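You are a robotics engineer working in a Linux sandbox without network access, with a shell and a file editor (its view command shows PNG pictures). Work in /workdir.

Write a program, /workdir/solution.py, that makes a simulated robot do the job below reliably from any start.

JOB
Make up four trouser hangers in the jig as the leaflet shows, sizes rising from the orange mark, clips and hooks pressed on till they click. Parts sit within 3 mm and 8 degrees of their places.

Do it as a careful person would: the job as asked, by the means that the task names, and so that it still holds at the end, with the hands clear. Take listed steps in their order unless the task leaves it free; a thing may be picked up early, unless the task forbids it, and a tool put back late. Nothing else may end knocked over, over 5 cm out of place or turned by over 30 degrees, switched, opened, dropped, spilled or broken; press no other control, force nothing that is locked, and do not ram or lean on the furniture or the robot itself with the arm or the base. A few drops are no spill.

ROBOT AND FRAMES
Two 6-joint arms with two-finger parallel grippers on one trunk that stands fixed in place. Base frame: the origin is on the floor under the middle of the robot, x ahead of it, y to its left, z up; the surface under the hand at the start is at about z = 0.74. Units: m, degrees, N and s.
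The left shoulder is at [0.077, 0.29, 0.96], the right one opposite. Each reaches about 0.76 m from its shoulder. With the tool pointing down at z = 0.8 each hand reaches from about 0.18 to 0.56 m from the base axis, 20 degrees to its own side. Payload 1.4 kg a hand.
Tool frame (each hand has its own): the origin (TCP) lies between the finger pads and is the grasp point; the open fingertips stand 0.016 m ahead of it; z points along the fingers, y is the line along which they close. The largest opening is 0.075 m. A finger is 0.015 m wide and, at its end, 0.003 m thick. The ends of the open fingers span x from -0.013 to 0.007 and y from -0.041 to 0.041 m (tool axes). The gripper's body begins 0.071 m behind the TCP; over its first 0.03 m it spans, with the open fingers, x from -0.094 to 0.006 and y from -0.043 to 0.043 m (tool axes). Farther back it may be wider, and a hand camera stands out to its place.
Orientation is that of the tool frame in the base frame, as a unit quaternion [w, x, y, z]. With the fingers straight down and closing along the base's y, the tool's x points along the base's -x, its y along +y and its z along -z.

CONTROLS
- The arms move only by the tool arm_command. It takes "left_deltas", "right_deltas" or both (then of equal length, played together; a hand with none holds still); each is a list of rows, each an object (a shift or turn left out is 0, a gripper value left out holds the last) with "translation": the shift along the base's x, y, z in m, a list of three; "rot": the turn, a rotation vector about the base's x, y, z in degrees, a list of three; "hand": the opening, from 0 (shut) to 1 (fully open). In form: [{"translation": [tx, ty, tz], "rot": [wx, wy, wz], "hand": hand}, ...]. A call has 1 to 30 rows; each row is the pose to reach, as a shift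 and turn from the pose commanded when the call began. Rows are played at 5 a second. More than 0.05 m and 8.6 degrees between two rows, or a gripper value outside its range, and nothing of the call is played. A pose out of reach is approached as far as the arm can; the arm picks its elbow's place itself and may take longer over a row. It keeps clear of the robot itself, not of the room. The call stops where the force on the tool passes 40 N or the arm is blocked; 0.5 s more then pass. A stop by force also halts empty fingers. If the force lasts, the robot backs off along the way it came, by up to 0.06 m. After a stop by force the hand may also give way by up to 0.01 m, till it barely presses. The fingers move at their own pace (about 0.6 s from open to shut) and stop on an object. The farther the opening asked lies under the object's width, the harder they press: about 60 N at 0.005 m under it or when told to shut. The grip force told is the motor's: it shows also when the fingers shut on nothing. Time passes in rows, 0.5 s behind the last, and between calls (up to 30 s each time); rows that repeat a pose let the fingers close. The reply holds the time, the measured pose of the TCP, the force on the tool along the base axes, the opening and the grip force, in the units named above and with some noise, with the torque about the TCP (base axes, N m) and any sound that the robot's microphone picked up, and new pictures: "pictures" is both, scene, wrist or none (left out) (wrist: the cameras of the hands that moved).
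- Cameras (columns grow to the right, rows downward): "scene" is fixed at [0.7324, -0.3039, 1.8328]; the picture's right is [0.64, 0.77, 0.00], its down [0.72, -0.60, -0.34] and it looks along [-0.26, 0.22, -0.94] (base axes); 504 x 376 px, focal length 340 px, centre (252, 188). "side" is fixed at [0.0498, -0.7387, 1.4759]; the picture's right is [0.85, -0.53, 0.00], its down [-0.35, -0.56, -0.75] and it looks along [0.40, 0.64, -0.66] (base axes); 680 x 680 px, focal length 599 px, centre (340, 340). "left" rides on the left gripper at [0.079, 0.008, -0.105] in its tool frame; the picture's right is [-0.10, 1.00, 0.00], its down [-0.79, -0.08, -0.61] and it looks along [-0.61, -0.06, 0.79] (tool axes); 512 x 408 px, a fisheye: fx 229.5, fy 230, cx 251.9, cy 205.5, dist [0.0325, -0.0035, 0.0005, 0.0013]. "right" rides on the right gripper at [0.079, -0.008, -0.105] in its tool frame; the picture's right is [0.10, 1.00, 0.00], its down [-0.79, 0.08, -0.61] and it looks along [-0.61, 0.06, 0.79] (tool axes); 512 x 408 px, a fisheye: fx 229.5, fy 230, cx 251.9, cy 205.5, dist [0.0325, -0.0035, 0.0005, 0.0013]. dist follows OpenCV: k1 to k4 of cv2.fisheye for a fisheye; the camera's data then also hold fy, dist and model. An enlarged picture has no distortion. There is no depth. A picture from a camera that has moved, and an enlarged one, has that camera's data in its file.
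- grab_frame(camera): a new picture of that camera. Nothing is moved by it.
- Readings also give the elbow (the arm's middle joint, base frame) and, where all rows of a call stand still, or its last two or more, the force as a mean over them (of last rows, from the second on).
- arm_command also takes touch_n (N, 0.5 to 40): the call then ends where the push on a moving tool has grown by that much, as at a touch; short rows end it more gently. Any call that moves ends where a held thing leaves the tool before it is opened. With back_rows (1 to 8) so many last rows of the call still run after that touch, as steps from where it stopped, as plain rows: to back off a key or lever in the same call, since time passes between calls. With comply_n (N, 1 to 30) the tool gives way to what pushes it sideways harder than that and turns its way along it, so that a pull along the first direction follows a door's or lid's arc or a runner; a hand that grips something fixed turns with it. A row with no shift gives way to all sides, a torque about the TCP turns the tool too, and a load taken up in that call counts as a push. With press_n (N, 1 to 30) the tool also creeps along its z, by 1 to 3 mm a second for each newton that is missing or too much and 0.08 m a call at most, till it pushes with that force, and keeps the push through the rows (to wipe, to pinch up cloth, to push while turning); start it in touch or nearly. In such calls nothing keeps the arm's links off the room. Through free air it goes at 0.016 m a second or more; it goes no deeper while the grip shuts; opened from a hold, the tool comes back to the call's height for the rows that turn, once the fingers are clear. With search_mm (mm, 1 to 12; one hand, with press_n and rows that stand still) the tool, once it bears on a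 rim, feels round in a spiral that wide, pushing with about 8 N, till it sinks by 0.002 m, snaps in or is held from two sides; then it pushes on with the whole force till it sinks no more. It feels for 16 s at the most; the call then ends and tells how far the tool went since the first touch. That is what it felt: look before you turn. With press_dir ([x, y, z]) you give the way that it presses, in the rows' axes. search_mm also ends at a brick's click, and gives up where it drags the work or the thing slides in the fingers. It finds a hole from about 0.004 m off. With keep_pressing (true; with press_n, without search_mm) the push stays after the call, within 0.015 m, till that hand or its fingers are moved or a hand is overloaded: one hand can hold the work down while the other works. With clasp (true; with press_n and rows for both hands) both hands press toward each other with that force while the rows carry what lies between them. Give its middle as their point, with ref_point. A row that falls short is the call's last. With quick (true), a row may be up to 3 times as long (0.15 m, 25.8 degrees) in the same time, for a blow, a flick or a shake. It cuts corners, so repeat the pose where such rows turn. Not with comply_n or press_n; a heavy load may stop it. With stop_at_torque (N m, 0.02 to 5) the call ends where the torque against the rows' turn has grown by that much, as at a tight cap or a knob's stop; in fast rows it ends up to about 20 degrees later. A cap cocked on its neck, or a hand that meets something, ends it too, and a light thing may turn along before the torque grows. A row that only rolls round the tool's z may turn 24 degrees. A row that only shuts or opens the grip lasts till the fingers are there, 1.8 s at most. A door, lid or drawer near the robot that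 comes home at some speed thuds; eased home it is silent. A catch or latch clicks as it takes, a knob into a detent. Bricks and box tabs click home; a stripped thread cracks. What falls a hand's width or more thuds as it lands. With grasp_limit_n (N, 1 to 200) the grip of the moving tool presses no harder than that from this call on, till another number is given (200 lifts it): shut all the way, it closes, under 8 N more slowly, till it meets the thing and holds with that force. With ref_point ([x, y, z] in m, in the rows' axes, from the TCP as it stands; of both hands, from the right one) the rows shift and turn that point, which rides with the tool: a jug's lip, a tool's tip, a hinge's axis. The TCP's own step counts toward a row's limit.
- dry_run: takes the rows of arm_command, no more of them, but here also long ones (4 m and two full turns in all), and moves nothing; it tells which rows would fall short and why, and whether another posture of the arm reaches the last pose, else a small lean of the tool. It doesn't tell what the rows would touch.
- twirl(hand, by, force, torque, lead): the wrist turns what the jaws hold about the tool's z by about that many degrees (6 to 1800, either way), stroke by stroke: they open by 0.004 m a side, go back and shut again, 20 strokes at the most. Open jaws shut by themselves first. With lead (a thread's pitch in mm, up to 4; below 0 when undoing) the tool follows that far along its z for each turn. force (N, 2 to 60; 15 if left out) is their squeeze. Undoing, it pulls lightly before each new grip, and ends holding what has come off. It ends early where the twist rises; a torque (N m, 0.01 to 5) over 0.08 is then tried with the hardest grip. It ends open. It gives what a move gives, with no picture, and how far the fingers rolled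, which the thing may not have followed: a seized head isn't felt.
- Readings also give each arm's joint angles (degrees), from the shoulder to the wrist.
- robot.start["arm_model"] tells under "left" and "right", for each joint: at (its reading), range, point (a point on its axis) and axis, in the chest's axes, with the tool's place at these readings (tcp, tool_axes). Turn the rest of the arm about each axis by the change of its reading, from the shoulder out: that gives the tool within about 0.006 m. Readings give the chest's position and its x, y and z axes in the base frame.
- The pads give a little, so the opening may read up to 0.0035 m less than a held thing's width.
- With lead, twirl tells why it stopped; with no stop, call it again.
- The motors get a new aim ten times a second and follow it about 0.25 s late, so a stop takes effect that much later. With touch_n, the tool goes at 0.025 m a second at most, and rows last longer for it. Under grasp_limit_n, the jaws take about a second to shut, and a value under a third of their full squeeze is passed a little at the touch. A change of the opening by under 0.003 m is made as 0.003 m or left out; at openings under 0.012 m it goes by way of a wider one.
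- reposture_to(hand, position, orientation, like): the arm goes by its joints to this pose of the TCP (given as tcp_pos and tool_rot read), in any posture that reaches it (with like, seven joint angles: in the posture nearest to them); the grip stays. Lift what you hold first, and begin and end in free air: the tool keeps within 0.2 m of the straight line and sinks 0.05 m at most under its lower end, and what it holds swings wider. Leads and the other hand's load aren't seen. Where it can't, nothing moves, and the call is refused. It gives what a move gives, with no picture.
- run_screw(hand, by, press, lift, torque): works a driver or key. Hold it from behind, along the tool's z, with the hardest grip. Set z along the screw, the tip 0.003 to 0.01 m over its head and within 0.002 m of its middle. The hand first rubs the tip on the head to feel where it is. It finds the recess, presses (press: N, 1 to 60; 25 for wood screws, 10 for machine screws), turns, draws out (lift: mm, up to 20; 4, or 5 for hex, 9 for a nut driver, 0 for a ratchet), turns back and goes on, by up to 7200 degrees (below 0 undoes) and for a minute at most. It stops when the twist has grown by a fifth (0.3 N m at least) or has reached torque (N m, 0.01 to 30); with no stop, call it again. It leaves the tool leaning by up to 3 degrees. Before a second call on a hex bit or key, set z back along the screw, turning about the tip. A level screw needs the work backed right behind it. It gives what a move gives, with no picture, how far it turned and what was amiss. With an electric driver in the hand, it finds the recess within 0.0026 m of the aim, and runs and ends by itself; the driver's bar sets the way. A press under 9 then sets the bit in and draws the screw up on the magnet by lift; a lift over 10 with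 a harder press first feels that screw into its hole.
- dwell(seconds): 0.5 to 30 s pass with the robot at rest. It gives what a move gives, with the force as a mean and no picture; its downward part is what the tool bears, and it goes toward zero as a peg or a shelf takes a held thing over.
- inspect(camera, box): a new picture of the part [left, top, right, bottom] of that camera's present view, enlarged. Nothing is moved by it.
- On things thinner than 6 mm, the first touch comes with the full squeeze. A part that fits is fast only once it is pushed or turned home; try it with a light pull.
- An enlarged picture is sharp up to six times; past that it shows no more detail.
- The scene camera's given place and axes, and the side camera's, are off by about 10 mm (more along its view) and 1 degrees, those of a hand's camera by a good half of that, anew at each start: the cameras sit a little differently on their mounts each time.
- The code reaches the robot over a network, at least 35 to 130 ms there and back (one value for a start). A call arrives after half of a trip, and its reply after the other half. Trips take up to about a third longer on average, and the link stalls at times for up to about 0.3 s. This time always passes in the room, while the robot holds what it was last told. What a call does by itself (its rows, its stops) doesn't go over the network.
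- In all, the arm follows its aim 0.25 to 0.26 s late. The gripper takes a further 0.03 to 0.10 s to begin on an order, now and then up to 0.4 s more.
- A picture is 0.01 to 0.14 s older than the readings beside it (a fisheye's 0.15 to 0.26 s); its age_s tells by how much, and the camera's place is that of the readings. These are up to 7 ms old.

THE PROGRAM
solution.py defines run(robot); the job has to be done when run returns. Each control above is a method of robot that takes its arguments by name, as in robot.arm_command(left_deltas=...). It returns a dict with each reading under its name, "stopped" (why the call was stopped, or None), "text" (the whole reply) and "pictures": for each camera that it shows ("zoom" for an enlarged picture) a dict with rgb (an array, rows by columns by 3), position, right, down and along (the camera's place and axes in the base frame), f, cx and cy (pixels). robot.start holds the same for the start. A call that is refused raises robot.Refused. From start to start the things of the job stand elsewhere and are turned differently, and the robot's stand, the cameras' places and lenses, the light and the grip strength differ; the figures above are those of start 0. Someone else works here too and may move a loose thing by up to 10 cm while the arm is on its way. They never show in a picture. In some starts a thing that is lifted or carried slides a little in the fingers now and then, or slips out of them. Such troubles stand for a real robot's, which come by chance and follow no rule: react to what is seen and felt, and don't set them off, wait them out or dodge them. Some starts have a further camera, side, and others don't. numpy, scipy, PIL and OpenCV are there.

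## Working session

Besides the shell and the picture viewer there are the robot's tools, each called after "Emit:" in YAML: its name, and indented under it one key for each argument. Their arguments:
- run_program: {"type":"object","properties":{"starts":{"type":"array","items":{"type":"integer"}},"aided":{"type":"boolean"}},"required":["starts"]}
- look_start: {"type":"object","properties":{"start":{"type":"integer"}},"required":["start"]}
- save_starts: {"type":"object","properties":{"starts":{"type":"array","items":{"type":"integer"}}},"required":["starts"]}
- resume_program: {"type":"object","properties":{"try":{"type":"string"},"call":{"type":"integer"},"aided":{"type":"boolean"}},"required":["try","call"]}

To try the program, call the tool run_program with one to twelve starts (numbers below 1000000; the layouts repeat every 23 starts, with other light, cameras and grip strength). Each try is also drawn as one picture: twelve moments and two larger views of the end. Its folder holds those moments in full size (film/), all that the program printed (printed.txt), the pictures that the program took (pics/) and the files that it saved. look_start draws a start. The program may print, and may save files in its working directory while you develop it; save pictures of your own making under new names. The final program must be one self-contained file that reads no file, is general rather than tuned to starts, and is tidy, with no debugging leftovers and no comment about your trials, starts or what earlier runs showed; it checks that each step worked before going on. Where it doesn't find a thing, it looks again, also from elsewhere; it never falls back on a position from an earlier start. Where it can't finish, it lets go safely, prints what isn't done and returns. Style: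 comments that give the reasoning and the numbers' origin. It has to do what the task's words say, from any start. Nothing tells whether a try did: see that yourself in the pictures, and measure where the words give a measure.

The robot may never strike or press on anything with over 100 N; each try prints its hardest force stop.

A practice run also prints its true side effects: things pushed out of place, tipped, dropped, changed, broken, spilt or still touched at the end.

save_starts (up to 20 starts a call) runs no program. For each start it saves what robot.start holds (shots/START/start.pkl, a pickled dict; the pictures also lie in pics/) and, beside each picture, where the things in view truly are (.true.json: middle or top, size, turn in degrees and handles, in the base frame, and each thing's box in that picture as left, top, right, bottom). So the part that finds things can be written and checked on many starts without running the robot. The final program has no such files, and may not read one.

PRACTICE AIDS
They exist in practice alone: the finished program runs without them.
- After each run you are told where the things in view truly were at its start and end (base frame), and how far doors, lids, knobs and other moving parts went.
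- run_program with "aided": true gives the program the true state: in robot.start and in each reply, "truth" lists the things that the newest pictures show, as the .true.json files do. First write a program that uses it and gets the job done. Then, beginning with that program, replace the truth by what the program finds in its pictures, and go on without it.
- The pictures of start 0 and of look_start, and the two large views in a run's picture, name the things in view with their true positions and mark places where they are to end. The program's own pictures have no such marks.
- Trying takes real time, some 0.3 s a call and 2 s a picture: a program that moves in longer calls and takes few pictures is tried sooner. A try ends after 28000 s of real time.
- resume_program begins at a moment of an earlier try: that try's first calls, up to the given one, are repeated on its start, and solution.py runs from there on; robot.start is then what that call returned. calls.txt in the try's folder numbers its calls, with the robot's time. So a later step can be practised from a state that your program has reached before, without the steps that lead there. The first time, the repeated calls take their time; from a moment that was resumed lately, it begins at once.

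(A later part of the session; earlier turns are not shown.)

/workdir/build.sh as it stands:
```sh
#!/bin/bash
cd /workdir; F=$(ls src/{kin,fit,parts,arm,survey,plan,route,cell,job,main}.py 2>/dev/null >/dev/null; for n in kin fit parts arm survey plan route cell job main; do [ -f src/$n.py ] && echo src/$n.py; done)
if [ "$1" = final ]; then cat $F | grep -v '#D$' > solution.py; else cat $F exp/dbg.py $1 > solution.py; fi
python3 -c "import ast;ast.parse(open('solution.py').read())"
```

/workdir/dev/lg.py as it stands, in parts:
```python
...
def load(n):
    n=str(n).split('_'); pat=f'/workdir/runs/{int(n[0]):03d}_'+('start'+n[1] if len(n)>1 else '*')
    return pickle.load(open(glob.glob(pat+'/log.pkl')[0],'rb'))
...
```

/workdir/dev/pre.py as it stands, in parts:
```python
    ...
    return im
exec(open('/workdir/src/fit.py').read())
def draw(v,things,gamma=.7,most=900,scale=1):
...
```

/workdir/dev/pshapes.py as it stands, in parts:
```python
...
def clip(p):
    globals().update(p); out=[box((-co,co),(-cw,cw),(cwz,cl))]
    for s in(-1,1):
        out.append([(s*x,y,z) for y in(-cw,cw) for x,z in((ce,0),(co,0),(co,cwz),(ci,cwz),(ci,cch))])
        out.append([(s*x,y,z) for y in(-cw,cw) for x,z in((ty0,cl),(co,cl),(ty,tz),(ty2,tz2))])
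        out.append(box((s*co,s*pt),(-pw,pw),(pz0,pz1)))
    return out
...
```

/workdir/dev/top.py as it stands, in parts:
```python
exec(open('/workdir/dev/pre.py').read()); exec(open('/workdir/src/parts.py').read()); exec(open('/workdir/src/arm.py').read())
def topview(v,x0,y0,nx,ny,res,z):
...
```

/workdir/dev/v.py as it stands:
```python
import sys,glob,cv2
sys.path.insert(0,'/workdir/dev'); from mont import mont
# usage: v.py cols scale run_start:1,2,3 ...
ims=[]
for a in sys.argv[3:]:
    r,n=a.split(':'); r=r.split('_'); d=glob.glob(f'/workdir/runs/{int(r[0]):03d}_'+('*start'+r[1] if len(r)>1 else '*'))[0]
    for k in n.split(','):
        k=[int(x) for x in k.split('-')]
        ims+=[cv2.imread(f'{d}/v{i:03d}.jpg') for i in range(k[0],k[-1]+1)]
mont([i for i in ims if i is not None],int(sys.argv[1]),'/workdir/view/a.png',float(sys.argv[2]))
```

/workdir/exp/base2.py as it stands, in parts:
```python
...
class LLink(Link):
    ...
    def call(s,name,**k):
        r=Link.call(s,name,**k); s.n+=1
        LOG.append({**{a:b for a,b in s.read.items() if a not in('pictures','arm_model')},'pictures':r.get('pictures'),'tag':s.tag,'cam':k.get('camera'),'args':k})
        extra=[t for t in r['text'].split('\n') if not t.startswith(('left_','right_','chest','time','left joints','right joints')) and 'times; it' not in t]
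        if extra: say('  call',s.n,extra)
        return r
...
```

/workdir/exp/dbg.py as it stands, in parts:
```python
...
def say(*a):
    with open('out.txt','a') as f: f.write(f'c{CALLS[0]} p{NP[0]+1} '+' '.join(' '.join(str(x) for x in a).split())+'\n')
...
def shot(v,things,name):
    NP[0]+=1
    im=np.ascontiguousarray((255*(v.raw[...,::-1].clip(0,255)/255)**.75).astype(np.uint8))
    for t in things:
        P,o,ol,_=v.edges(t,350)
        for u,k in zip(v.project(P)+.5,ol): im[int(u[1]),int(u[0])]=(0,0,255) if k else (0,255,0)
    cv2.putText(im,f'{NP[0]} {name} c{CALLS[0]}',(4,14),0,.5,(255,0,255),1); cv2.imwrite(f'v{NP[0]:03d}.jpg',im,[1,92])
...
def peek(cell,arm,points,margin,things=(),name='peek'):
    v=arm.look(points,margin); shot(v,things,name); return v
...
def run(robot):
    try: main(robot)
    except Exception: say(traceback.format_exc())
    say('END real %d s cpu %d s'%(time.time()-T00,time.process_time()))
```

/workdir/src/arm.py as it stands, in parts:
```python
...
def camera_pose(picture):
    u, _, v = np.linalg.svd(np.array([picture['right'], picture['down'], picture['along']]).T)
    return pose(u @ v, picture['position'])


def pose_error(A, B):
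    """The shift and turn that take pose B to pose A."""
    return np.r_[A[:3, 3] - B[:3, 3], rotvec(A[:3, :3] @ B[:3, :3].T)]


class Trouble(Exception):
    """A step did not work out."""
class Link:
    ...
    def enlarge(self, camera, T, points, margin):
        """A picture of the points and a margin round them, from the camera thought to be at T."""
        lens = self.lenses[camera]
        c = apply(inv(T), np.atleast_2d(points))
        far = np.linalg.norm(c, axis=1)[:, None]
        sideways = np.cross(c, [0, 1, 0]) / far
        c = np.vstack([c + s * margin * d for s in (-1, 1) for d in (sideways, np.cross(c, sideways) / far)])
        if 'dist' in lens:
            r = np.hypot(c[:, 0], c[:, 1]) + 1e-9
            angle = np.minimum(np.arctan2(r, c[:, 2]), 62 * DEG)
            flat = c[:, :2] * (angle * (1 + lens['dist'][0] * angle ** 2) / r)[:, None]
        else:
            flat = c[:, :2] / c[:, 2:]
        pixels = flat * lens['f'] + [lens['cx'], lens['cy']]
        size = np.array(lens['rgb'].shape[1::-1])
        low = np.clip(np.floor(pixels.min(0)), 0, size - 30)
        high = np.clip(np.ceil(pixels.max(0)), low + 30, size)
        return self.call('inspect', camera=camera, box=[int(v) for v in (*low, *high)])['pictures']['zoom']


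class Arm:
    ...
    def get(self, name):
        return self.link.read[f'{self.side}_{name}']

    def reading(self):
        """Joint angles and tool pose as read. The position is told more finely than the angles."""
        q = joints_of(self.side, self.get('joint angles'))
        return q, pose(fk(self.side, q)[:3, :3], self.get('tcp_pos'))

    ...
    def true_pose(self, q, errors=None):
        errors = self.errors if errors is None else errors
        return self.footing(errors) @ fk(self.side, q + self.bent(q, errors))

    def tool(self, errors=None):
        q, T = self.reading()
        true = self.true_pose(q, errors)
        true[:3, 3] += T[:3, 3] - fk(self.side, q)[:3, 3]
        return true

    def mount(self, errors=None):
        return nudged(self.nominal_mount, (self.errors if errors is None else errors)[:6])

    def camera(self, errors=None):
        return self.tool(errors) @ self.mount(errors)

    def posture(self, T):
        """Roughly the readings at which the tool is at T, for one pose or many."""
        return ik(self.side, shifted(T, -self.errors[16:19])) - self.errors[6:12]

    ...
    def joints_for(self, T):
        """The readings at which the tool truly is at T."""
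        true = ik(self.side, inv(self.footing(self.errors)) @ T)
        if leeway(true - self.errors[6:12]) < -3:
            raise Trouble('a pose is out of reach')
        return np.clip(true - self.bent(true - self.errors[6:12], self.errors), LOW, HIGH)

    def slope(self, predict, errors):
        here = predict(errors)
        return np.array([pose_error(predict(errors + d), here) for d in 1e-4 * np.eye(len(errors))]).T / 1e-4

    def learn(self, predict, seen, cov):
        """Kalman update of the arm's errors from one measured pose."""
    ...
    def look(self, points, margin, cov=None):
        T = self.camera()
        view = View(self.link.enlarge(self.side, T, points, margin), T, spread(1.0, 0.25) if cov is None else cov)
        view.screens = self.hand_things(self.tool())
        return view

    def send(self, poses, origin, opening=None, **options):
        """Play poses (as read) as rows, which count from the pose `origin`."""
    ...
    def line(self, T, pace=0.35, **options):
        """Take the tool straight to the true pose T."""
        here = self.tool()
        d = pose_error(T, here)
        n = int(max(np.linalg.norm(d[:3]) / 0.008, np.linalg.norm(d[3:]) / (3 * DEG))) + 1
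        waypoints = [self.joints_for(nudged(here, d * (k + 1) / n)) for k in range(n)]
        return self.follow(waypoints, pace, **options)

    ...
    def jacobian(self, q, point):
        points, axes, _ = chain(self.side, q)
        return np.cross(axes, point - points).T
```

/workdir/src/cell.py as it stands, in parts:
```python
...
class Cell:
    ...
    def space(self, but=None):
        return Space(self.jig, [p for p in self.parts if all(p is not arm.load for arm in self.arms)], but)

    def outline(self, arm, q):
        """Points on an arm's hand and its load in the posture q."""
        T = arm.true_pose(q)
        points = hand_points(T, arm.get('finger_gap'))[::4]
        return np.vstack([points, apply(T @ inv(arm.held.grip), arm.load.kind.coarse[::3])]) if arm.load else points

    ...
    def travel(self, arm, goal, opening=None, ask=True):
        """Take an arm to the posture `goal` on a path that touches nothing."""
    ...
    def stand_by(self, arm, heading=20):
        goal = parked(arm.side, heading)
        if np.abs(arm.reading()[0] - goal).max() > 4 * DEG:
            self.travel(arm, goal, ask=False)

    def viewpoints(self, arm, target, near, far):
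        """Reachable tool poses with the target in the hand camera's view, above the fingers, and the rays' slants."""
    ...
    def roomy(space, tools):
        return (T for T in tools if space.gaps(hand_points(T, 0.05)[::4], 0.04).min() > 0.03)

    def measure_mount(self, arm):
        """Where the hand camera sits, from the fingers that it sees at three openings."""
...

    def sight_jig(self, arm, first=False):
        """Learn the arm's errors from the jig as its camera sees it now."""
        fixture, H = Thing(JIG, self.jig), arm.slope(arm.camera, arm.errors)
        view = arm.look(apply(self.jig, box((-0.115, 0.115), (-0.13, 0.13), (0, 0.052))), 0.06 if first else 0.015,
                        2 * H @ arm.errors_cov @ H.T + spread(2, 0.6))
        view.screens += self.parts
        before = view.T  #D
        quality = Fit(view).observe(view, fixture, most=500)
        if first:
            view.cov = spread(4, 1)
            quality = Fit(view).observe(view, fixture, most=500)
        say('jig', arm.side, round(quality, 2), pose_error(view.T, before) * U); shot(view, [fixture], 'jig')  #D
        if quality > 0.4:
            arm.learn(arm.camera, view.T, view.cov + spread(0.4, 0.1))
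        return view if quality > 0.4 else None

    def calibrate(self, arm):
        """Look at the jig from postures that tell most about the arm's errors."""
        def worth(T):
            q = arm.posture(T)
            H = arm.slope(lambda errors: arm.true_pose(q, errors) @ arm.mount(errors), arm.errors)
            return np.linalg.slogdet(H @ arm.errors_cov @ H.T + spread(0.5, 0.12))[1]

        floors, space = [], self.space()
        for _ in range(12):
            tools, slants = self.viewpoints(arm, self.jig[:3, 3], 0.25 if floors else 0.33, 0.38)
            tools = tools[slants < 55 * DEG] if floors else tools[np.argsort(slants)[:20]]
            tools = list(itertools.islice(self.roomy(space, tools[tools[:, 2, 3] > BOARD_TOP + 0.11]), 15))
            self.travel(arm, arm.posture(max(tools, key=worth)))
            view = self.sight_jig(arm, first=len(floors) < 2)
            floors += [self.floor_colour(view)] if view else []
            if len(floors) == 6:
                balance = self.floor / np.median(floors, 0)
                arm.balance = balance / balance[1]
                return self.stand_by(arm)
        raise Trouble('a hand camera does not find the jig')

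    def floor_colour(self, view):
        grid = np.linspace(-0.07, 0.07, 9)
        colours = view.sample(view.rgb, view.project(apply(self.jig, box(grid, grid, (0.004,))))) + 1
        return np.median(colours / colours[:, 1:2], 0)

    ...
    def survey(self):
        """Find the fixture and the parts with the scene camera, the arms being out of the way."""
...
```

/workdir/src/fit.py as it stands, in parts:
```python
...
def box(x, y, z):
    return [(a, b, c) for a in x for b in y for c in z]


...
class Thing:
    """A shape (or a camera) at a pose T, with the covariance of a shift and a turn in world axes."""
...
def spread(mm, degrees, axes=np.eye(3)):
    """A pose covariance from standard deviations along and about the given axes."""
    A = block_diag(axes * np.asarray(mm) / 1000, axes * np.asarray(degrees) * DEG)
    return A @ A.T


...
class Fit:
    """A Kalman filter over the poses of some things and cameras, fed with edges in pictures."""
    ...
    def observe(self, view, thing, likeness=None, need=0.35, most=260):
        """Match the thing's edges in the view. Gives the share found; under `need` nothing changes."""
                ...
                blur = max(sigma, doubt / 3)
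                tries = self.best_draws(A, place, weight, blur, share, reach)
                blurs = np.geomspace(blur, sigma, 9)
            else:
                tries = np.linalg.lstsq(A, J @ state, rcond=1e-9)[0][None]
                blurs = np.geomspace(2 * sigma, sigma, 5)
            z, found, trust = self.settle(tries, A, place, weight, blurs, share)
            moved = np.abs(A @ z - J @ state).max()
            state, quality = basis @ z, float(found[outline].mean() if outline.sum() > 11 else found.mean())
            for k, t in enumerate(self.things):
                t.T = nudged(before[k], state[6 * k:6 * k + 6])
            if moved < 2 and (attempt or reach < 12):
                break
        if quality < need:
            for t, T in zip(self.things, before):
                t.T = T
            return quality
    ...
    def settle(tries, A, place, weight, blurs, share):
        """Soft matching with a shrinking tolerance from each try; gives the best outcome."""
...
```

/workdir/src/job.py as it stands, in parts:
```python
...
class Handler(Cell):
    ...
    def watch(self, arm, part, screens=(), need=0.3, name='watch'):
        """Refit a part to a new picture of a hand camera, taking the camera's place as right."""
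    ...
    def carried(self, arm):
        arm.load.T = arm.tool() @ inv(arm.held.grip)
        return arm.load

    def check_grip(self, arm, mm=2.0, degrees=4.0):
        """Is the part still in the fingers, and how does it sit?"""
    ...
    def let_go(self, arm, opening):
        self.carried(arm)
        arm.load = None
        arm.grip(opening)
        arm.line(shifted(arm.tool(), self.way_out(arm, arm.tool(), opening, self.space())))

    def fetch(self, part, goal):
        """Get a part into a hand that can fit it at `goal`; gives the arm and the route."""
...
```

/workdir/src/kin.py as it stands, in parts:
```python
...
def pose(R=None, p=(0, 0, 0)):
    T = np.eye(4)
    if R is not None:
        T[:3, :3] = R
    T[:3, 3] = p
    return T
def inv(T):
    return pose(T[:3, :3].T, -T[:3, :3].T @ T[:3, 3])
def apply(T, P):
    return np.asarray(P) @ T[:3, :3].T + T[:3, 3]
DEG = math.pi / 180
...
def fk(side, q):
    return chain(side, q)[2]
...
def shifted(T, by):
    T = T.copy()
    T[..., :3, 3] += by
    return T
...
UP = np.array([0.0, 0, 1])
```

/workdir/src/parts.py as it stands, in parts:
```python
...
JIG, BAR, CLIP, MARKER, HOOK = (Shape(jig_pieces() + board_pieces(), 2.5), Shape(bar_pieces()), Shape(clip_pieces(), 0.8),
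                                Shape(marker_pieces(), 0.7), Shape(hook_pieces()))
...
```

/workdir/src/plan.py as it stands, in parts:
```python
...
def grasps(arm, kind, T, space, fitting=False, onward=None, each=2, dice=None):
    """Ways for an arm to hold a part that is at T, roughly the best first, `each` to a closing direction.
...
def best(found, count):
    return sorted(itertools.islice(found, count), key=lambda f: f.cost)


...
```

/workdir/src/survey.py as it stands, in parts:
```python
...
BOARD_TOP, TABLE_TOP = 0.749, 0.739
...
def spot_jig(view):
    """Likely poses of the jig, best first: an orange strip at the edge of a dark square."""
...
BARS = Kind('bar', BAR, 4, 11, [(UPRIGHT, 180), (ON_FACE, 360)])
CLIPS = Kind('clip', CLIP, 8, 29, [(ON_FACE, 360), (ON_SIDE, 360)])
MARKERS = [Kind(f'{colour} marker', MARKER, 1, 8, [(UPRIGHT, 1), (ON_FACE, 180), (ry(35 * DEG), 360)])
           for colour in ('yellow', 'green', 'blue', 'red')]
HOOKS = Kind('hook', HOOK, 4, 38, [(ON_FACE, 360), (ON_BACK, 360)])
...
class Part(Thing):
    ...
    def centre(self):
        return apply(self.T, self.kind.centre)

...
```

Emit:
run_program:
  starts: [7,11]

```text
start 7: the program ran to its end; ended at 193 s after 112 calls; force stops 0; side effects: none; picture: runs/014_start7/film.png
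truly, at the start (base frame, m): hanger bar middle [0.235, 0.205, 0.768], turned -90.0 degrees; yellow size marker middle [0.468, -0.387, 0.757], turned -118.0 degrees; hanger bar middle [0.287, 0.205, 0.768], turned -90.0 degrees; green size marker middle [0.401, -0.275, 0.757], turned -13.0 degrees; hanger bar middle [0.339, 0.205, 0.768], turned -90.0 degrees; blue size marker middle [0.522, -0.361, 0.757], turned 99.0 degrees; hanger bar middle [0.391, 0.205, 0.768], turned -90.0 degrees; red size marker middle [0.196, -0.283, 0.757], turned 154.0 degrees; trouser clip middle [0.198, -0.052, 0.757], turned -82.0 degrees; trouser clip middle [0.181, -0.355, 0.755], turned -41.0 degrees; swivel hook middle [0.53, -0.011, 0.752], turned 41.0 degrees; trouser clip middle [0.54, -0.172, 0.755], turned -45.0 degrees; trouser clip middle [0.43, -0.488, 0.758], turned -59.0 degrees; swivel hook middle [0.538, 0.288, 0.749], turned -33.0 degrees; trouser clip middle [0.324, -0.493, 0.758], turned 54.0 degrees; trouser clip middle [0.547, -0.258, 0.749], turned 172.0 degrees
truly, at the end (base frame, m): hanger bar middle [0.235, 0.205, 0.768], turned -90.0 degrees; yellow size marker middle [0.468, -0.387, 0.757], turned -118.0 degrees; hanger bar middle [0.287, 0.205, 0.768], turned -90.0 degrees; green size marker middle [0.401, -0.275, 0.757], turned -13.0 degrees; hanger bar middle [0.41, -0.085, 0.808], turned -90.0 degrees; blue size marker middle [0.522, -0.361, 0.757], turned 99.0 degrees; hanger bar middle [0.47, -0.085, 0.808], turned -90.0 degrees; red size marker middle [0.196, -0.283, 0.757], turned 154.0 degrees; trouser clip middle [0.198, -0.052, 0.757], turned -82.0 degrees; trouser clip middle [0.181, -0.355, 0.755], turned -41.0 degrees; swivel hook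 middle [0.53, -0.011, 0.752], turned 41.0 degrees; trouser clip middle [0.54, -0.172, 0.755], turned -45.0 degrees; trouser clip middle [0.43, -0.488, 0.758], turned -59.0 degrees; swivel hook middle [0.538, 0.288, 0.749], turned -33.0 degrees; trouser clip middle [0.324, -0.493, 0.758], turned 54.0 degrees; trouser clip middle [0.547, -0.258, 0.749], turned 172.0 degrees

start 11: the program ran to its end; ended at 80 s after 48 calls; force stops 0; side effects: none; picture: runs/014_start11/film.png
truly, at the start (base frame, m): hanger bar middle [0.285, 0.305, 0.768], turned -90.0 degrees; yellow size marker middle [0.437, -0.391, 0.757], turned 5.0 degrees; hanger bar middle [0.337, 0.305, 0.768], turned -90.0 degrees; green size marker middle [0.576, -0.042, 0.757], turned -105.0 degrees; hanger bar middle [0.389, 0.305, 0.768], turned -90.0 degrees; blue size marker middle [0.341, -0.282, 0.757], turned 177.0 degrees; hanger bar middle [0.441, 0.305, 0.768], turned -90.0 degrees; red size marker middle [0.529, -0.217, 0.757], turned -122.0 degrees; trouser clip middle [0.28, -0.045, 0.758], turned -144.0 degrees; trouser clip middle [0.272, -0.149, 0.758], turned 88.0 degrees; swivel hook middle [0.575, 0.269, 0.751], turned -148.0 degrees; trouser clip middle [0.262, -0.289, 0.758], turned -179.0 degrees; trouser clip middle [0.415, -0.161, 0.758], turned -165.0 degrees; swivel hook middle [0.229, 0.288, 0.749], turned 133.0 degrees; trouser clip middle [0.404, -0.273, 0.758], turned 121.0 degrees; trouser clip middle [0.527, -0.382, 0.758], turned 106.0 degrees
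truly, at the end (base frame, m): hanger bar middle [0.285, 0.305, 0.768], turned -90.0 degrees; yellow size marker middle [0.437, -0.391, 0.757], turned 5.0 degrees; hanger bar middle [0.337, 0.305, 0.768], turned -90.0 degrees; green size marker middle [0.576, -0.042, 0.757], turned -105.0 degrees; hanger bar middle [0.389, 0.305, 0.768], turned -90.0 degrees; blue size marker middle [0.341, -0.282, 0.757], turned 177.0 degrees; hanger bar middle [0.441, 0.305, 0.768], turned -90.0 degrees; red size marker middle [0.529, -0.217, 0.757], turned -122.0 degrees; trouser clip middle [0.28, -0.045, 0.758], turned -144.0 degrees; trouser clip middle [0.272, -0.149, 0.758], turned 88.0 degrees; swivel hook middle [0.575, 0.269, 0.751], turned -148.0 degrees; trouser clip middle [0.262, -0.289, 0.758], turned -179.0 degrees; trouser clip middle [0.415, -0.161, 0.758], turned -165.0 degrees; swivel hook middle [0.229, 0.288, 0.749], turned 133.0 degrees; trouser clip middle [0.404, -0.273, 0.758], turned 121.0 degrees; trouser clip middle [0.527, -0.382, 0.758], turned 106.0 degrees
```

```bash
cd /workdir && cat runs/014_start7/out.txt; tail -32 runs/014_start11/out.txt | cut -c1-900
```

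```text
c2 p1 mount left 0.84 [-1.4 0.2 3.4 -0. 0.3 0.2]
c4 p1 mount left 0.55 [-1.9 -0.6 3.1 -0.3 0.3 -0.1]
c6 p1 mount left 0.75 [-1.1 -0.3 2.7 -0.2 0.4 0.1]
c8 p1 mount right 0.63 [ 8.9 -2.8 -7.9 0.3 -0.1 0.3]
c10 p1 mount right 0.4 [ 8.7 -3.8 -8. 0.2 0. 0. ]
c12 p1 mount right 0.7 [ 8.6 -2.9 -7.5 0.2 -0. 0.2]
c28 p1 jig left 0.35 [14.2 0.4 -6. -1.5 0.9 -3.2]
c30 p2 jig left 0.65 [ 5.6 12.6 -0.6 -1.9 -1.1 -3.4]
c32 p3 jig left 0.52 [ 0.1 0.9 0.6 0.3 -0.1 -0.1]
c35 p4 jig left 0.55 [-1.9 -1.5 0.2 0.1 0.2 -0.4]
c37 p5 jig left 0.56 [ 0.6 0.1 0.1 -0. -0.2 -0.1]
c39 p6 jig left 0.37 [-1.1 1.4 -1.7 -0. -0. 0.3]
c41 p7 jig left 0.38 [-0.7 0.4 -1.7 0.2 0.3 0.3]
c43 p8 jig left 0.5 [-3.1 0.1 -1.3 0.2 -0.1 0.1]
c46 p9 jig left 0.6 [ 1.5 1.2 0. -0.1 -0. 0.2]
c47 p10 [-0.2 -0. 0.7 -0.3 0.2 0.2 0.6 0.2 0.3 -0.9 0.7 1.3 0.4 -0.3 0.4 -0.9 0. 0.4 0.8 1.3 -1. ] [ 88.7 100. 111.6]
c49 p10 jig right 0.37 [14.7 4.2 3.1 1.1 -0.2 -1.1]
c51 p11 jig right 0.37 [12. 5.9 -4.6 1.3 0.9 -1.1]
c53 p12 jig right 0.32 [ 9.2 5.9 -3.9 1.3 0.5 -1.1]
c55 p13 jig right 0.44 [15.9 6.3 2.2 1.1 0.8 -0.7]
c57 p14 jig right 0.62 [-1.6 1.5 0.5 -0.1 -0.5 -0.1]
c59 p15 jig right 0.5 [-0.6 2. 1.6 0.2 -0.7 -0.2]
c61 p16 jig right 0.57 [-2.4 -0.8 -3.6 0.5 -0.6 -0.2]
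c63 p17 jig right 0.75 [-1.5 -0.2 -0.3 -0.2 -0.2 0. ]
c65 p18 jig right 0.56 [-0.4 -0.2 0.4 0.3 0. -0.3]
c66 p19 [ 1.7 -0.5 -1.4 1. -0.2 0.6 -0.2 -0.6 -0.4 -0.1 -0.6 0.2 1. 0.2 1.7 -0.7 0.5 0.3 -0.5 -1.1 -0.8] [ 93.3 100. 107.1]
c68 p19 examine bar [1.25, 1.25] [0.5 1.6 0.7]
c68 p20 route fit 0.5 left hold[ 0. 0. 32.] w12 yaw-44 lean35 tilt1
c70 p20 pre left 0.64 [-1.7 0.2 -1.9] [-0. 0.5 0.4]
c76 p21 closed 0.0105 0.012 52.7 [-0.9 0. -0.6 0. 0.3 0.1] [-0.4, -0.2, 2.0]
c78 p21 held left 0.66 [ 0.8 -0.6 0.3] [ 0.1 -0.6 -0. ]
c78 p22 step fit 0.2 left hold[ 0. 0. 32.] w12 yaw-44 lean33 tilt0
c80 p22 jig left 0.6 [ 1.7 0.9 0.6 0. 0.1 -0. ]
c81 p23 held left 0.43 [ 0.3 -0.2 -0.4] [ 0.2 -0.7 0.3]
c83 p24 settle 1
c84 p24 down [ 0.4 0.4 -1.7 -0.5 0.3 -179.9] [0.6, -0.3, -0.3]
c87 p24 watch left 0.73 [ 0.8 0.8 -1.2] [-0.2 -1.6 0. ]
c89 p25 examine bar [1.53, 1.53] [-0.9 3.1 0.9]
c89 p26 route fit 0.2 left hold[ 0. 0. 32.] w12 yaw-44 lean25 tilt0
c91 p26 pre left 0.65 [-1.2 -1.3 -1.6] [-0. -0.5 0.1]
c94 p27 closed 0.0105 0.012 53.4 [-0.5 -0.4 0.1 -0.1 -0.1 0.3] [-0.6, 0.4, 0.2]
c96 p27 held left 0.69 [ 0.4 -0.3 -0.4] [ 0.4 -0.5 -0.7]
c96 p28 step fit 0.1 left hold[ 0. 0. 32.] w12 yaw-44 lean24 tilt0
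c98 p28 jig left 0.6 [ 1.1 0.2 0.3 -0.1 0.1 0.1]
c99 p29 held left 0.71 [-0.1 -0.1 -0. ] [ 0.1 -0.2 0.1]
c108 p30 settle 7
c109 p30 ! ["stopped in row 5 (left hand): the force on the tool changed by as much as was asked; the commanded pose now lies on the row's line, as far along as the tool got"]
c109 p30 down [ 0. -0.1 -0.7 0.2 -0.6 -179.9] [-0.3, 0.0, -0.7]
c112 p30 watch left 0.75 [-0.8 -0.3 -0.5] [-0.2 -0.8 -0. ]
c112 p31 END real 256 s cpu 19 s
c2 p1 mount left 0.67 [-1.5 -0.4 5. 0.2 0.3 -0.4]
c4 p1 mount left 0.59 [-1.2 -0.1 5.1 0.2 0.3 -0.2]
c6 p1 mount left 0.7 [-0.9 -0.1 4.7 0.2 0.3 -0.3]
c8 p1 mount right 0.81 [-4.7 2.5 -0.5 -0.3 0.2 0. ]
c10 p1 mount right 0.75 [-5.3 2.1 -0.8 -0.4 0.4 -0.1]
c12 p1 mount right 0.84 [-5.5 2. -0.3 -0.4 0.5 -0.1]
c29 p1 jig left 0.6 [32.7 20.3 -0.4 0.1 1. 0.3]
c31 p2 jig left 0.67 [-1.2 6. -5.7 0.1 0.4 -0.8]
c34 p3 jig left 0.86 [-1.1 2. 2.6 -0.4 -0.7 -0.4]
c36 p4 jig left 0.73 [-1.9 0.1 -4.7 0.1 -1. -0.1]
c38 p5 jig left 0.55 [-1.6 -2.4 2.2 0. 0.1 -0.2]
c40 p6 jig left 0.73 [ 0.2 -0.5 0.5 0. 0. 0.2]
c41 p7 [-0.1 -0. 1.1 0.5 -0.3 -0.6 0.1 -0.3 1.3 0.1 0.5 -0. 0.7 -0.3 0.7 -1.5 1.7 1. 0.2 3.7 -3.6] [100.9 100. 110.1]
c44 p7 jig right 0.23 [0. 0. 0. 0. 0. 0.]
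c46 p8 jig right 0.27 [0. 0. 0. 0. 0. 0.]
c48 p9 Traceback (most recent call last): File "solution.py", line 1583, in run try: main(robot) ~~~~^^^^^^^ File "solution.py", line 1590, in main for a in c.arms: c.calibrate(a); say(a.errors/a.DOUBT,a.balance*100) ~~~~~~~~~~~^^^ File "solution.py", line 1358, in calibrate self.travel(arm, arm.posture(max(tools, key=worth))) ~~~~~~~~~~~^^^^^^^^^^^^^^^^^^^^^^^^^^^^^^^^^^^^^^^^^ File "solution.py", line 1291, in travel raise Trouble('the arm was stopped on its way') <run_path>.Trouble: the arm was stopped on its way
c48 p9 END real 96 s cpu 12 s
```

```bash
cd /workdir && python3 dev/v.py 4 1 14_11:1,4,7,8 14_7:1,6,10,12; tail -4 runs/014_start11/calls.txt | cut -c1-400; ls runs/014_start11/film
```

```text
45 71.7 s arm_command
46 71.8 s inspect
47 78.8 s arm_command
48 79.8 s arm_command
00_0s.png
01_6s.png
02_13s.png
03_16s.png
04_29s.png
05_36s.png
06_43s.png
07_49s.png
08_57s.png
09_68s.png
10_79s.png
11_80s.png
```

View /workdir/view/a.png

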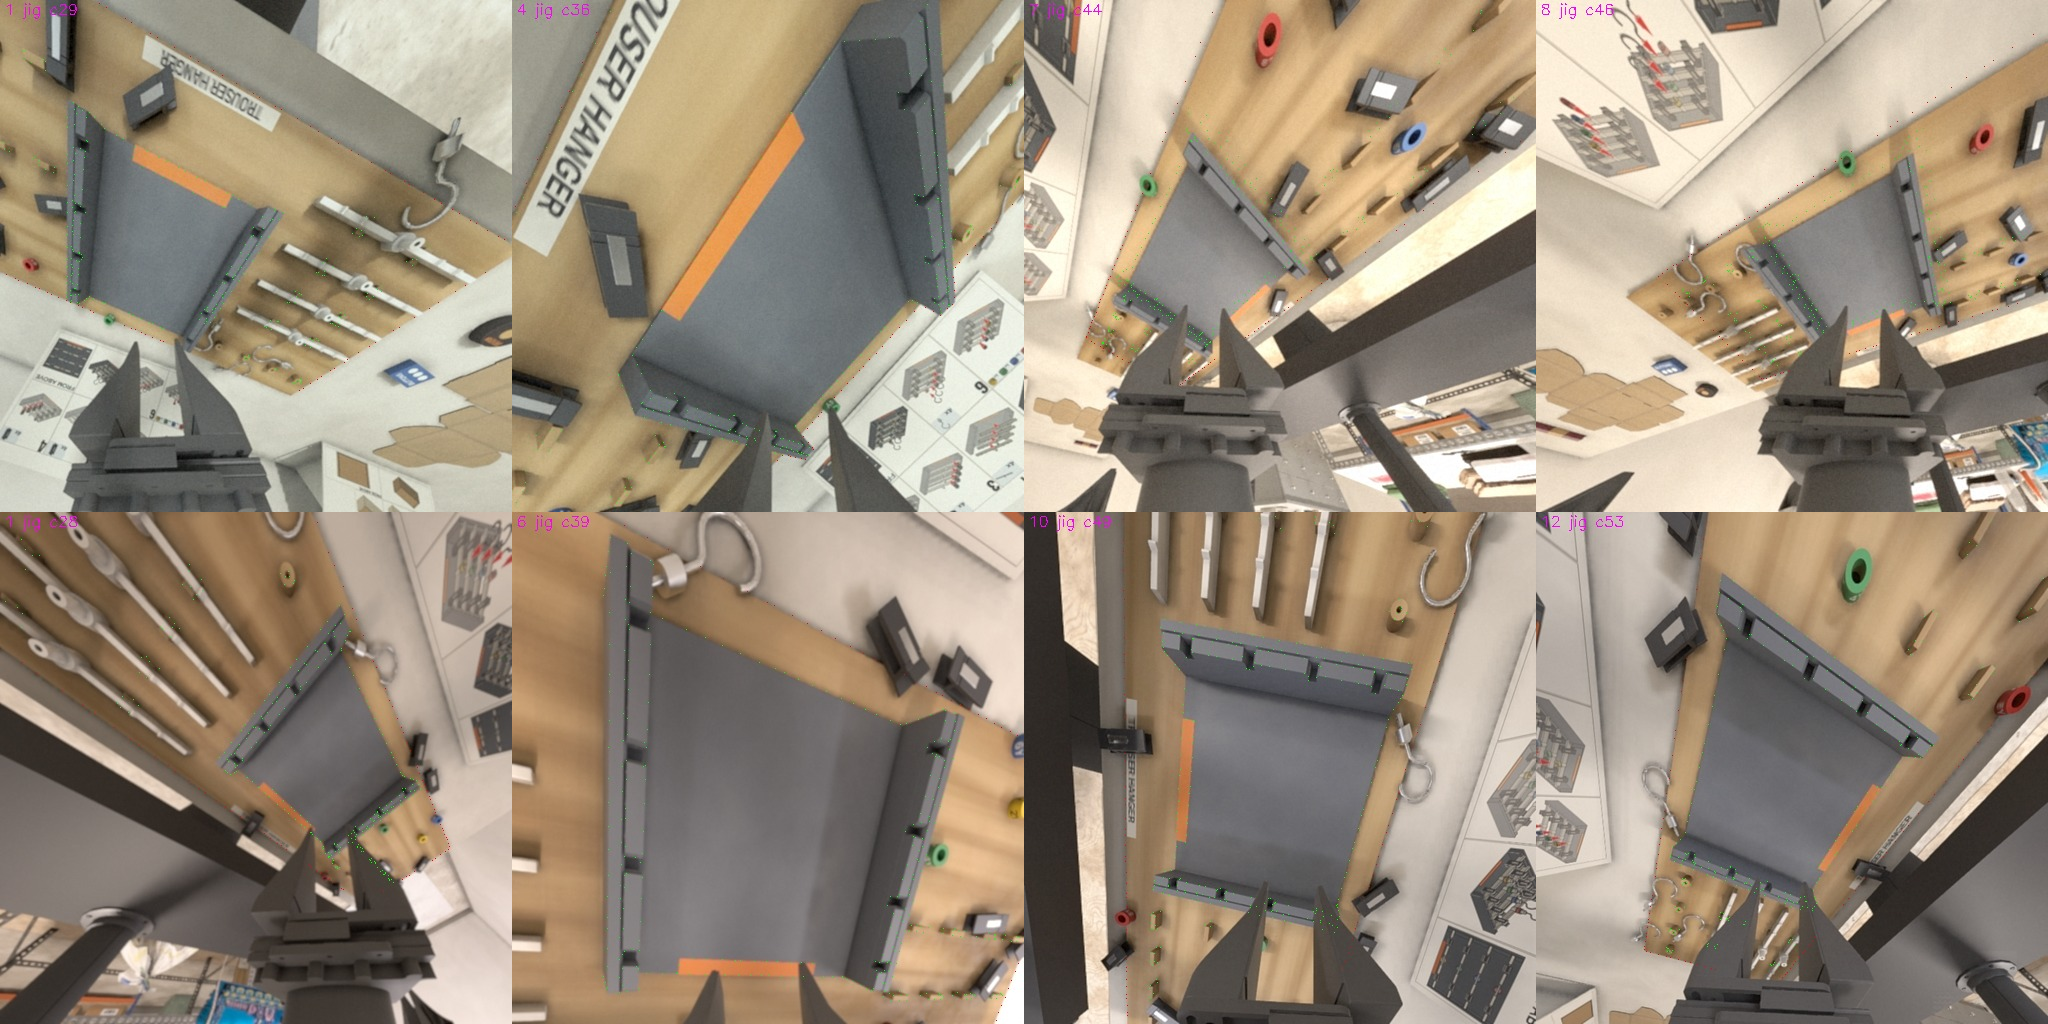

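```bash
cd /workdir && python3 - <<'E'
import pickle,numpy as np
for s in (0,5,7,11,13,20):
    d=pickle.load(open(f'shots/{s}/start.pkl','rb')); m=d['arm_model']['left']
    print(s,d['chest position'],d['chest axes'][2],np.round(d['pictures']['scene']['position'],2),str(m)[:150])
s=open('src/cell.py').read()
a=s.index('    def sight_jig'); b=s.index('    def floor_colour')
s=s[:a]+'''    def sight_jig(self, arm, first=False):
        """Learn the arm's errors from the jig as its camera sees it now."""
        fixture, H = Thing(JIG, self.jig), arm.slope(arm.camera, arm.errors)
        doubt = H @ arm.errors_cov @ H.T + spread(1.2, 0.3)
        view = arm.look(apply(self.jig, box((-0.115, 0.115), (-0.13, 0.13), (0, 0.052))), 0.05 if first else 0.015, 2 * doubt)
        view.screens += self.parts
        if first:
            # Centimetres may be missing as yet: the orange strip gives a better beginning.
            view.T = self.jig @ inv(spot_jig(view)[0]) @ view.T
            fixture.cov = spread((6, 6, 10), (3, 3, 2))
            Fit(fixture).observe(view, fixture, need=0.2, most=500)
            view.T, view.cov, fixture.T = self.jig @ inv(fixture.T) @ view.T, spread(4, 1), self.jig
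        quality = Fit(view).observe(view, fixture, most=600)
        off = pose_error(view.T, arm.camera())
        say('jig', arm.side, round(quality, 2), off * U, round(off @ np.linalg.solve(doubt + view.cov, off))); shot(view, [fixture], 'jig')  #D
        KEEP.append(dict(side=arm.side, read=arm.reading(), seen=inv(self.jig) @ view.T, jig=self.jig, cov=view.cov, q=quality, nominal=arm.nominal_mount, errors=arm.errors.copy()))  #D
        if quality < 0.38 or off @ np.linalg.solve(doubt + view.cov, off) > 40:
            return None
        arm.learn(arm.camera, view.T, view.cov + spread(0.4, 0.1))
        return view

    def calibrate(self, arm):
        """Look at the jig from postures that tell most about the arm's errors."""
        def worth(T):
            q = arm.posture(T)
            H = arm.slope(lambda errors: arm.true_pose(q, errors) @ arm.mount(errors), arm.errors)
            return np.linalg.slogdet(H @ arm.errors_cov @ H.T + spread(0.5, 0.12))[1]

        floors = []
        for _ in range(12):
            tools, slants = self.viewpoints(arm, self.jig[:3, 3], 0.25 if floors else 0.33, 0.38)
            tools = tools[slants < 55 * DEG] if floors else tools[np.argsort(slants)[:20]]
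            tools = list(itertools.islice(self.roomy(self.space(), tools[tools[:, 2, 3] > BOARD_TOP + 0.11]), 15))
            self.travel(arm, arm.posture(max(tools, key=worth) if floors else tools[0]))
            view = self.sight_jig(arm, first=not floors)
            floors += [self.floor_colour(view)] if view else []
            if len(floors) == 6:
                balance = self.floor / np.median(floors, 0)
                arm.balance = balance / balance[1]
                return self.stand_by(arm)
        raise Trouble('a hand camera does not find the jig')

    def anchor(self, arm):
        """The scene camera's places are off by a centimetre or more: move the map to where this arm finds it."""
        off = np.r_[arm.errors[16:18], 0]
        self.jig, self.scene = shifted(self.jig, -off), shifted(self.scene, -off)
        for part in self.parts:
            part.T = shifted(part.T, -off)
        arm.errors[16:18] = 0

    def get_ready(self):
        for arm in self.arms:
            self.measure_mount(arm)
        self.survey()
        self.calibrate(self.arms[0])
        self.anchor(self.arms[0])
        self.calibrate(self.arms[1])

'''+s[b:]
s=s.replace("""                    raise Trouble('the arm was stopped on its way')""","""                    say('short', start / DEG, goal / DEG, arm.reading()[0] / DEG, reply['text'][:400])  #D
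                    raise Trouble('the arm was stopped on its way')""")
open('src/cell.py','w').write(s)
s=open('src/fit.py').read()
s=s.replace("found[outline].mean() if outline.sum() > 11 else found.mean()","found[outline].mean() if likeness and outline.sum() > 11 else found.mean()")
open('src/fit.py','w').write(s)
s=open('src/arm.py').read()
s=s.replace("            flat = c[:, :2] * (angle * (1 + lens['dist'][0] * angle ** 2) / r)[:, None]\n","            # An enlarged picture is rectified, so the corners of a wide one would take up most of it.\n            flat = np.clip(c[:, :2] * (angle * (1 + lens['dist'][0] * angle ** 2) / r)[:, None], [-0.62, -0.8], [0.62, 0.7])\n")
open('src/arm.py','w').write(s)
s=open('exp/dbg.py').read()
s=s.replace("    say('END","    pickle.dump(KEEP,open('keep.pkl','wb'))\n    say('END")
open('exp/dbg.py','w').write(s)
E
cat > exp/f1.py <<'E'
def aim(c,g,G,rise,target=None):
    a=g.arm; p=a.load
    c.travel(a,a.joints_for(shifted(g.T,(rise+.02)*UP)))
    c.carried(a); c.sight_jig(a); c.check_grip(a,1,1)
    if target:
        old=target.T; target.doubt(1,(.3,2,.3)); c.watch(a,target,[Thing(JIG,c.jig)]+c.parts,name='target'); G=target.T@inv(old)@G; target.T=old
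    Ts=G@p.kind.twins@a.held.grip; return min(Ts,key=lambda T:np.linalg.norm(T-g.T)),G
def probe(c,a,T,G,heights,tag):
    for h in heights:
        a.line(shifted(T,h/1000*UP)); r=a.send([np.eye(4)]*2,np.eye(4))
        say(tag,h,(a.tool()[:3,3]-T[:3,3])*1000,a.get('wrist_force'))
def press(c,a,point,forces,tag):
    q0,origin=a.reading(); T0=a.tool(); tip=apply(inv(T0),point); last=origin
    for F in forces:
        J=a.jacobian(q0,apply(origin,tip)); T=fk(a.side,q0+J.T@[0,0,-F]/a.STIFFNESS)
        a.send([T,T],last); last=T
        say(tag,F,(apply(a.tool(),tip)-point)*1000,a.get('wrist_force'))
def main(robot):
    c=Handler(robot); c.get_ready()
    for a in c.arms: say(a.errors/a.DOUBT,a.balance*100)
    x=.09
    bar=max([p for p in c.parts if p.kind is BARS and p.T[2,2]>.9],key=lambda p:p.T[0,3]); G=c.jig@pose(None,(x,0,.041))
    g,route=c.fetch(bar,G); a=g.arm; T,_=aim(c,g,G,.014)
    a.line(shifted(T,.014*UP)); a.settle(shifted(T,.014*UP),.001)
    a.line(shifted(T,-.002*UP),touch_n=4); c.let_go(a,g.opening); bar.T=G
    def easiest(kind): return min([p for p in c.parts if p.kind is kind and abs(apply(inv(c.jig),p.centre())[1])>.14],key=lambda p:([g.cost for a in c.arms for g in best(grasps(a,kind,p.T,c.space(p)),3)]+[99])[0]-p.score)
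    # clip
    p=easiest(CLIPS); G=c.jig@pose(None,(x,.079,.018))
    g,route=c.fetch(p,shifted(G,.01*UP)); a=g.arm; T,G2=aim(c,g,G,.034,bar)
    a.line(shifted(T,.045*UP)); a.settle(shifted(T,.045*UP),.001)
    probe(c,a,T,G,(36,28,20,15,11),'clip'); c.check_grip(a,1,1)
    c.let_go(a,g.opening); p.doubt((1,2,5),3); c.watch(a,p,c.parts); say('clip at',pose_error(p.T,G2)*U)
    # marker
    p=MARK=[p for p in c.parts if p.kind is MARKERS[3]][0]; G=c.jig@pose(None,(x,0,.063))
    g,route=c.fetch(p,shifted(G,.002*UP)); a=g.arm; T,G2=aim(c,g,G,.016,bar)
    a.line(shifted(T,.019*UP)); a.settle(shifted(T,.019*UP),.0005)
    peek(c,a,apply(G,[[0,0,.02]]),.025,[c.carried(a),bar])
    probe(c,a,T,G,(16,14,12,8,3),'mark'); peek(c,a,apply(G,[[0,0,.02]]),.025,[c.carried(a),bar])
    c.let_go(a,g.opening); p.T=G2; p.doubt((1,1,5),2); c.watch(a,p,c.parts); say('marker at',pose_error(p.T,G2)*U)
    # hook
    p=easiest(HOOKS); G=c.jig@pose(None,(x,0,.067))
    g,route=c.fetch(p,G); a=g.arm; T,G2=aim(c,g,G,.014,bar)
    a.line(shifted(T,.015*UP)); a.settle(shifted(T,.015*UP),.0005)
    peek(c,a,apply(G,[[0,0,.02]]),.025,[c.carried(a),bar])
    probe(c,a,T,G,(11,8,5,2,0),'hook'); peek(c,a,apply(G,[[0,0,.02]]),.025,[c.carried(a),bar])
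    press(c,a,c.carried(a).T[:3,3],(3,6,9,12,15,18,21,24,16,8,0),'hookpress'); peek(c,a,apply(G,[[0,0,.02]]),.025,[c.carried(a),bar])
    c.let_go(a,g.opening); p.T=G2; p.doubt((1,1,3),3); c.watch(a,p,c.parts); say('hook at',pose_error(p.T,G2)*U)
E
./build.sh exp/f1.py
```

```text
0 [-0.0001, -0.0001, 0.9601] [0.0, 0.0, 1.0] [ 0.73 -0.3   1.83] {'at': [28.97, 12.51, 0.0, 85.18, 82.75, 90.16, 28.8], 'range': [[-148.0, 173.0], [-88.0, 118.0], [0.0, 0.0], [2.0, 175.0], [-88.0, 88.0], [2.0, 178.0
5 [-0.0002, -0.0002, 0.9601] [0.0, 0.0, 1.0] [-0.13 -0.37  2.13] {'at': [27.91, 10.32, 0.0, 93.61, 76.18, 89.8, 27.76], 'range': [[-148.0, 173.0], [-88.0, 118.0], [0.0, 0.0], [2.0, 175.0], [-88.0, 88.0], [2.0, 178.0
7 [-0.0002, -0.0002, 0.9601] [0.0, 0.0, 1.0] [ 0.16 -0.25  1.85] {'at': [32.26, 17.82, 0.0, 84.2, 77.96, 89.82, 32.07], 'range': [[-148.0, 173.0], [-88.0, 118.0], [0.0, 0.0], [2.0, 175.0], [-88.0, 88.0], [2.0, 178.0
11 [0.0, 0.0001, 0.9601] [0.0, 0.0, 1.0] [ 0.2  -0.05  1.85] {'at': [8.25, 2.79, 0.0, 102.07, 75.12, 89.67, 8.14], 'range': [[-148.0, 173.0], [-88.0, 118.0], [0.0, 0.0], [2.0, 175.0], [-88.0, 88.0], [2.0, 178.0]
13 [0.0001, -0.0001, 0.96] [0.0, 0.0, 1.0] [0.09 0.12 1.84] {'at': [29.82, 13.55, 0.0, 89.69, 76.72, 90.18, 29.68], 'range': [[-148.0, 173.0], [-88.0, 118.0], [0.0, 0.0], [2.0, 175.0], [-88.0, 88.0], [2.0, 178.
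20 [-0.0001, 0.0, 0.96] [0.0, 0.0, 1.0] [ 0.27 -0.17  1.88] {'at': [14.33, 19.03, 0.0, 82.59, 78.33, 90.18, 14.19], 'range': [[-148.0, 173.0], [-88.0, 118.0], [0.0, 0.0], [2.0, 175.0], [-88.0, 88.0], [2.0, 178.
```

Emit:
run_program:
  starts: [7,11,12]

```text
start 7: the program ran to its end; ended at 179 s after 110 calls; force stops 0; side effects: none; picture: runs/015_start7/film.png
truly, at the start (base frame, m): hanger bar middle [0.235, 0.205, 0.768], turned -90.0 degrees; yellow size marker middle [0.468, -0.387, 0.757], turned -118.0 degrees; hanger bar middle [0.287, 0.205, 0.768], turned -90.0 degrees; green size marker middle [0.401, -0.275, 0.757], turned -13.0 degrees; hanger bar middle [0.339, 0.205, 0.768], turned -90.0 degrees; blue size marker middle [0.522, -0.361, 0.757], turned 99.0 degrees; hanger bar middle [0.391, 0.205, 0.768], turned -90.0 degrees; red size marker middle [0.196, -0.283, 0.757], turned 154.0 degrees; trouser clip middle [0.198, -0.052, 0.757], turned -82.0 degrees; trouser clip middle [0.181, -0.355, 0.755], turned -41.0 degrees; swivel hook middle [0.53, -0.011, 0.752], turned 41.0 degrees; trouser clip middle [0.54, -0.172, 0.755], turned -45.0 degrees; trouser clip middle [0.43, -0.488, 0.758], turned -59.0 degrees; swivel hook middle [0.538, 0.288, 0.749], turned -33.0 degrees; trouser clip middle [0.324, -0.493, 0.758], turned 54.0 degrees; trouser clip middle [0.547, -0.258, 0.749], turned 172.0 degrees
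truly, at the end (base frame, m): hanger bar middle [0.235, 0.205, 0.768], turned -90.0 degrees; yellow size marker middle [0.468, -0.387, 0.757], turned -119.0 degrees; hanger bar middle [0.287, 0.205, 0.768], turned -90.0 degrees; green size marker middle [0.401, -0.275, 0.757], turned -13.0 degrees; hanger bar middle [0.339, 0.205, 0.768], turned -90.0 degrees; blue size marker middle [0.522, -0.361, 0.757], turned 99.0 degrees; hanger bar middle [0.47, -0.085, 0.808], turned -90.0 degrees; red size marker middle [0.196, -0.283, 0.757], turned 154.0 degrees; trouser clip middle [0.199, -0.051, 0.757], turned -82.0 degrees; trouser clip middle [0.181, -0.355, 0.755], turned -41.0 degrees; swivel hook middle [0.53, -0.011, 0.752], turned 41.0 degrees; trouser clip middle [0.54, -0.172, 0.755], turned -45.0 degrees; trouser clip middle [0.513, -0.016, 0.762], turned -106.0 degrees; swivel hook middle [0.538, 0.288, 0.749], turned -33.0 degrees; trouser clip middle [0.324, -0.493, 0.758], turned 54.0 degrees; trouser clip middle [0.547, -0.258, 0.749], turned 172.0 degrees

start 11: the program ran to its end; ended at 127 s after 78 calls; force stops 0; side effects: none; picture: runs/015_start11/film.png
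truly, at the start (base frame, m): hanger bar middle [0.285, 0.305, 0.768], turned -90.0 degrees; yellow size marker middle [0.437, -0.391, 0.757], turned 5.0 degrees; hanger bar middle [0.337, 0.305, 0.768], turned -90.0 degrees; green size marker middle [0.576, -0.042, 0.757], turned -105.0 degrees; hanger bar middle [0.389, 0.305, 0.768], turned -90.0 degrees; blue size marker middle [0.341, -0.282, 0.757], turned 177.0 degrees; hanger bar middle [0.441, 0.305, 0.768], turned -90.0 degrees; red size marker middle [0.529, -0.217, 0.757], turned -122.0 degrees; trouser clip middle [0.28, -0.045, 0.758], turned -144.0 degrees; trouser clip middle [0.272, -0.149, 0.758], turned 88.0 degrees; swivel hook middle [0.575, 0.269, 0.751], turned -148.0 degrees; trouser clip middle [0.262, -0.289, 0.758], turned -179.0 degrees; trouser clip middle [0.415, -0.161, 0.758], turned -165.0 degrees; swivel hook middle [0.229, 0.288, 0.749], turned 133.0 degrees; trouser clip middle [0.404, -0.273, 0.758], turned 121.0 degrees; trouser clip middle [0.527, -0.382, 0.758], turned 106.0 degrees
truly, at the end (base frame, m): hanger bar middle [0.285, 0.305, 0.768], turned -90.0 degrees; yellow size marker middle [0.437, -0.391, 0.757], turned 5.0 degrees; hanger bar middle [0.337, 0.305, 0.768], turned -90.0 degrees; green size marker middle [0.576, -0.042, 0.757], turned -105.0 degrees; hanger bar middle [0.389, 0.305, 0.768], turned -90.0 degrees; blue size marker middle [0.341, -0.282, 0.757], turned 177.0 degrees; hanger bar middle [0.52, 0.015, 0.808], turned -90.0 degrees; red size marker middle [0.529, -0.217, 0.757], turned -122.0 degrees; trouser clip middle [0.28, -0.045, 0.758], turned -144.0 degrees; trouser clip middle [0.272, -0.149, 0.758], turned 88.0 degrees; swivel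 hook middle [0.575, 0.269, 0.751], turned -148.0 degrees; trouser clip middle [0.262, -0.289, 0.758], turned -179.0 degrees; trouser clip middle [0.415, -0.161, 0.758], turned -165.0 degrees; swivel hook middle [0.229, 0.288, 0.749], turned 133.0 degrees; trouser clip middle [0.404, -0.273, 0.758], turned 121.0 degrees; trouser clip middle [0.527, -0.382, 0.758], turned 106.0 degrees

start 12: the program ran to its end; ended at 118 s after 67 calls; force stops 0; side effects: th bar3 is still touched; picture: runs/015_start12/film.png
truly, at the start (base frame, m): hanger bar middle [0.335, 0.355, 0.768], turned -90.0 degrees; yellow size marker middle [0.609, -0.341, 0.757], turned -119.0 degrees; hanger bar middle [0.387, 0.355, 0.768], turned -90.0 degrees; green size marker middle [0.361, -0.1, 0.757], turned 106.0 degrees; hanger bar middle [0.439, 0.355, 0.768], turned -90.0 degrees; blue size marker middle [0.566, -0.341, 0.757], turned -169.0 degrees; hanger bar middle [0.64, 0.234, 0.759], turned -90.0 degrees; red size marker middle [0.46, -0.239, 0.757], turned 108.0 degrees; trouser clip middle [0.286, -0.121, 0.756], turned -73.0 degrees; trouser clip middle [0.407, -0.361, 0.758], turned -93.0 degrees; swivel hook middle [0.565, 0.24, 0.755], turned -95.0 degrees; trouser clip middle [0.622, -0.096, 0.758], turned 175.0 degrees; trouser clip middle [0.379, -0.246, 0.758], turned 85.0 degrees; swivel hook middle [0.581, 0.464, 0.755], turned -32.0 degrees; trouser clip middle [0.574, -0.194, 0.758], turned -20.0 degrees; trouser clip middle [0.48, -0.348, 0.758], turned 143.0 degrees
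truly, at the end (base frame, m): hanger bar middle [0.335, 0.355, 0.768], turned -90.0 degrees; yellow size marker middle [0.609, -0.341, 0.757], turned -119.0 degrees; hanger bar middle [0.387, 0.355, 0.768], turned -90.0 degrees; green size marker middle [0.361, -0.1, 0.757], turned 106.0 degrees; hanger bar middle [0.439, 0.355, 0.768], turned -90.0 degrees; blue size marker middle [0.566, -0.341, 0.757], turned -169.0 degrees; hanger bar middle [0.641, 0.235, 0.797], turned -90.0 degrees; red size marker middle [0.46, -0.239, 0.757], turned 108.0 degrees; trouser clip middle [0.286, -0.121, 0.756], turned -73.0 degrees; trouser clip middle [0.407, -0.361, 0.758], turned -93.0 degrees; swivel hook middle [0.565, 0.24, 0.755], turned -95.0 degrees; trouser clip middle [0.622, -0.096, 0.758], turned 175.0 degrees; trouser clip middle [0.379, -0.246, 0.758], turned 85.0 degrees; swivel hook middle [0.581, 0.464, 0.755], turned -32.0 degrees; trouser clip middle [0.574, -0.194, 0.758], turned -20.0 degrees; trouser clip middle [0.48, -0.348, 0.758], turned 143.0 degrees
```

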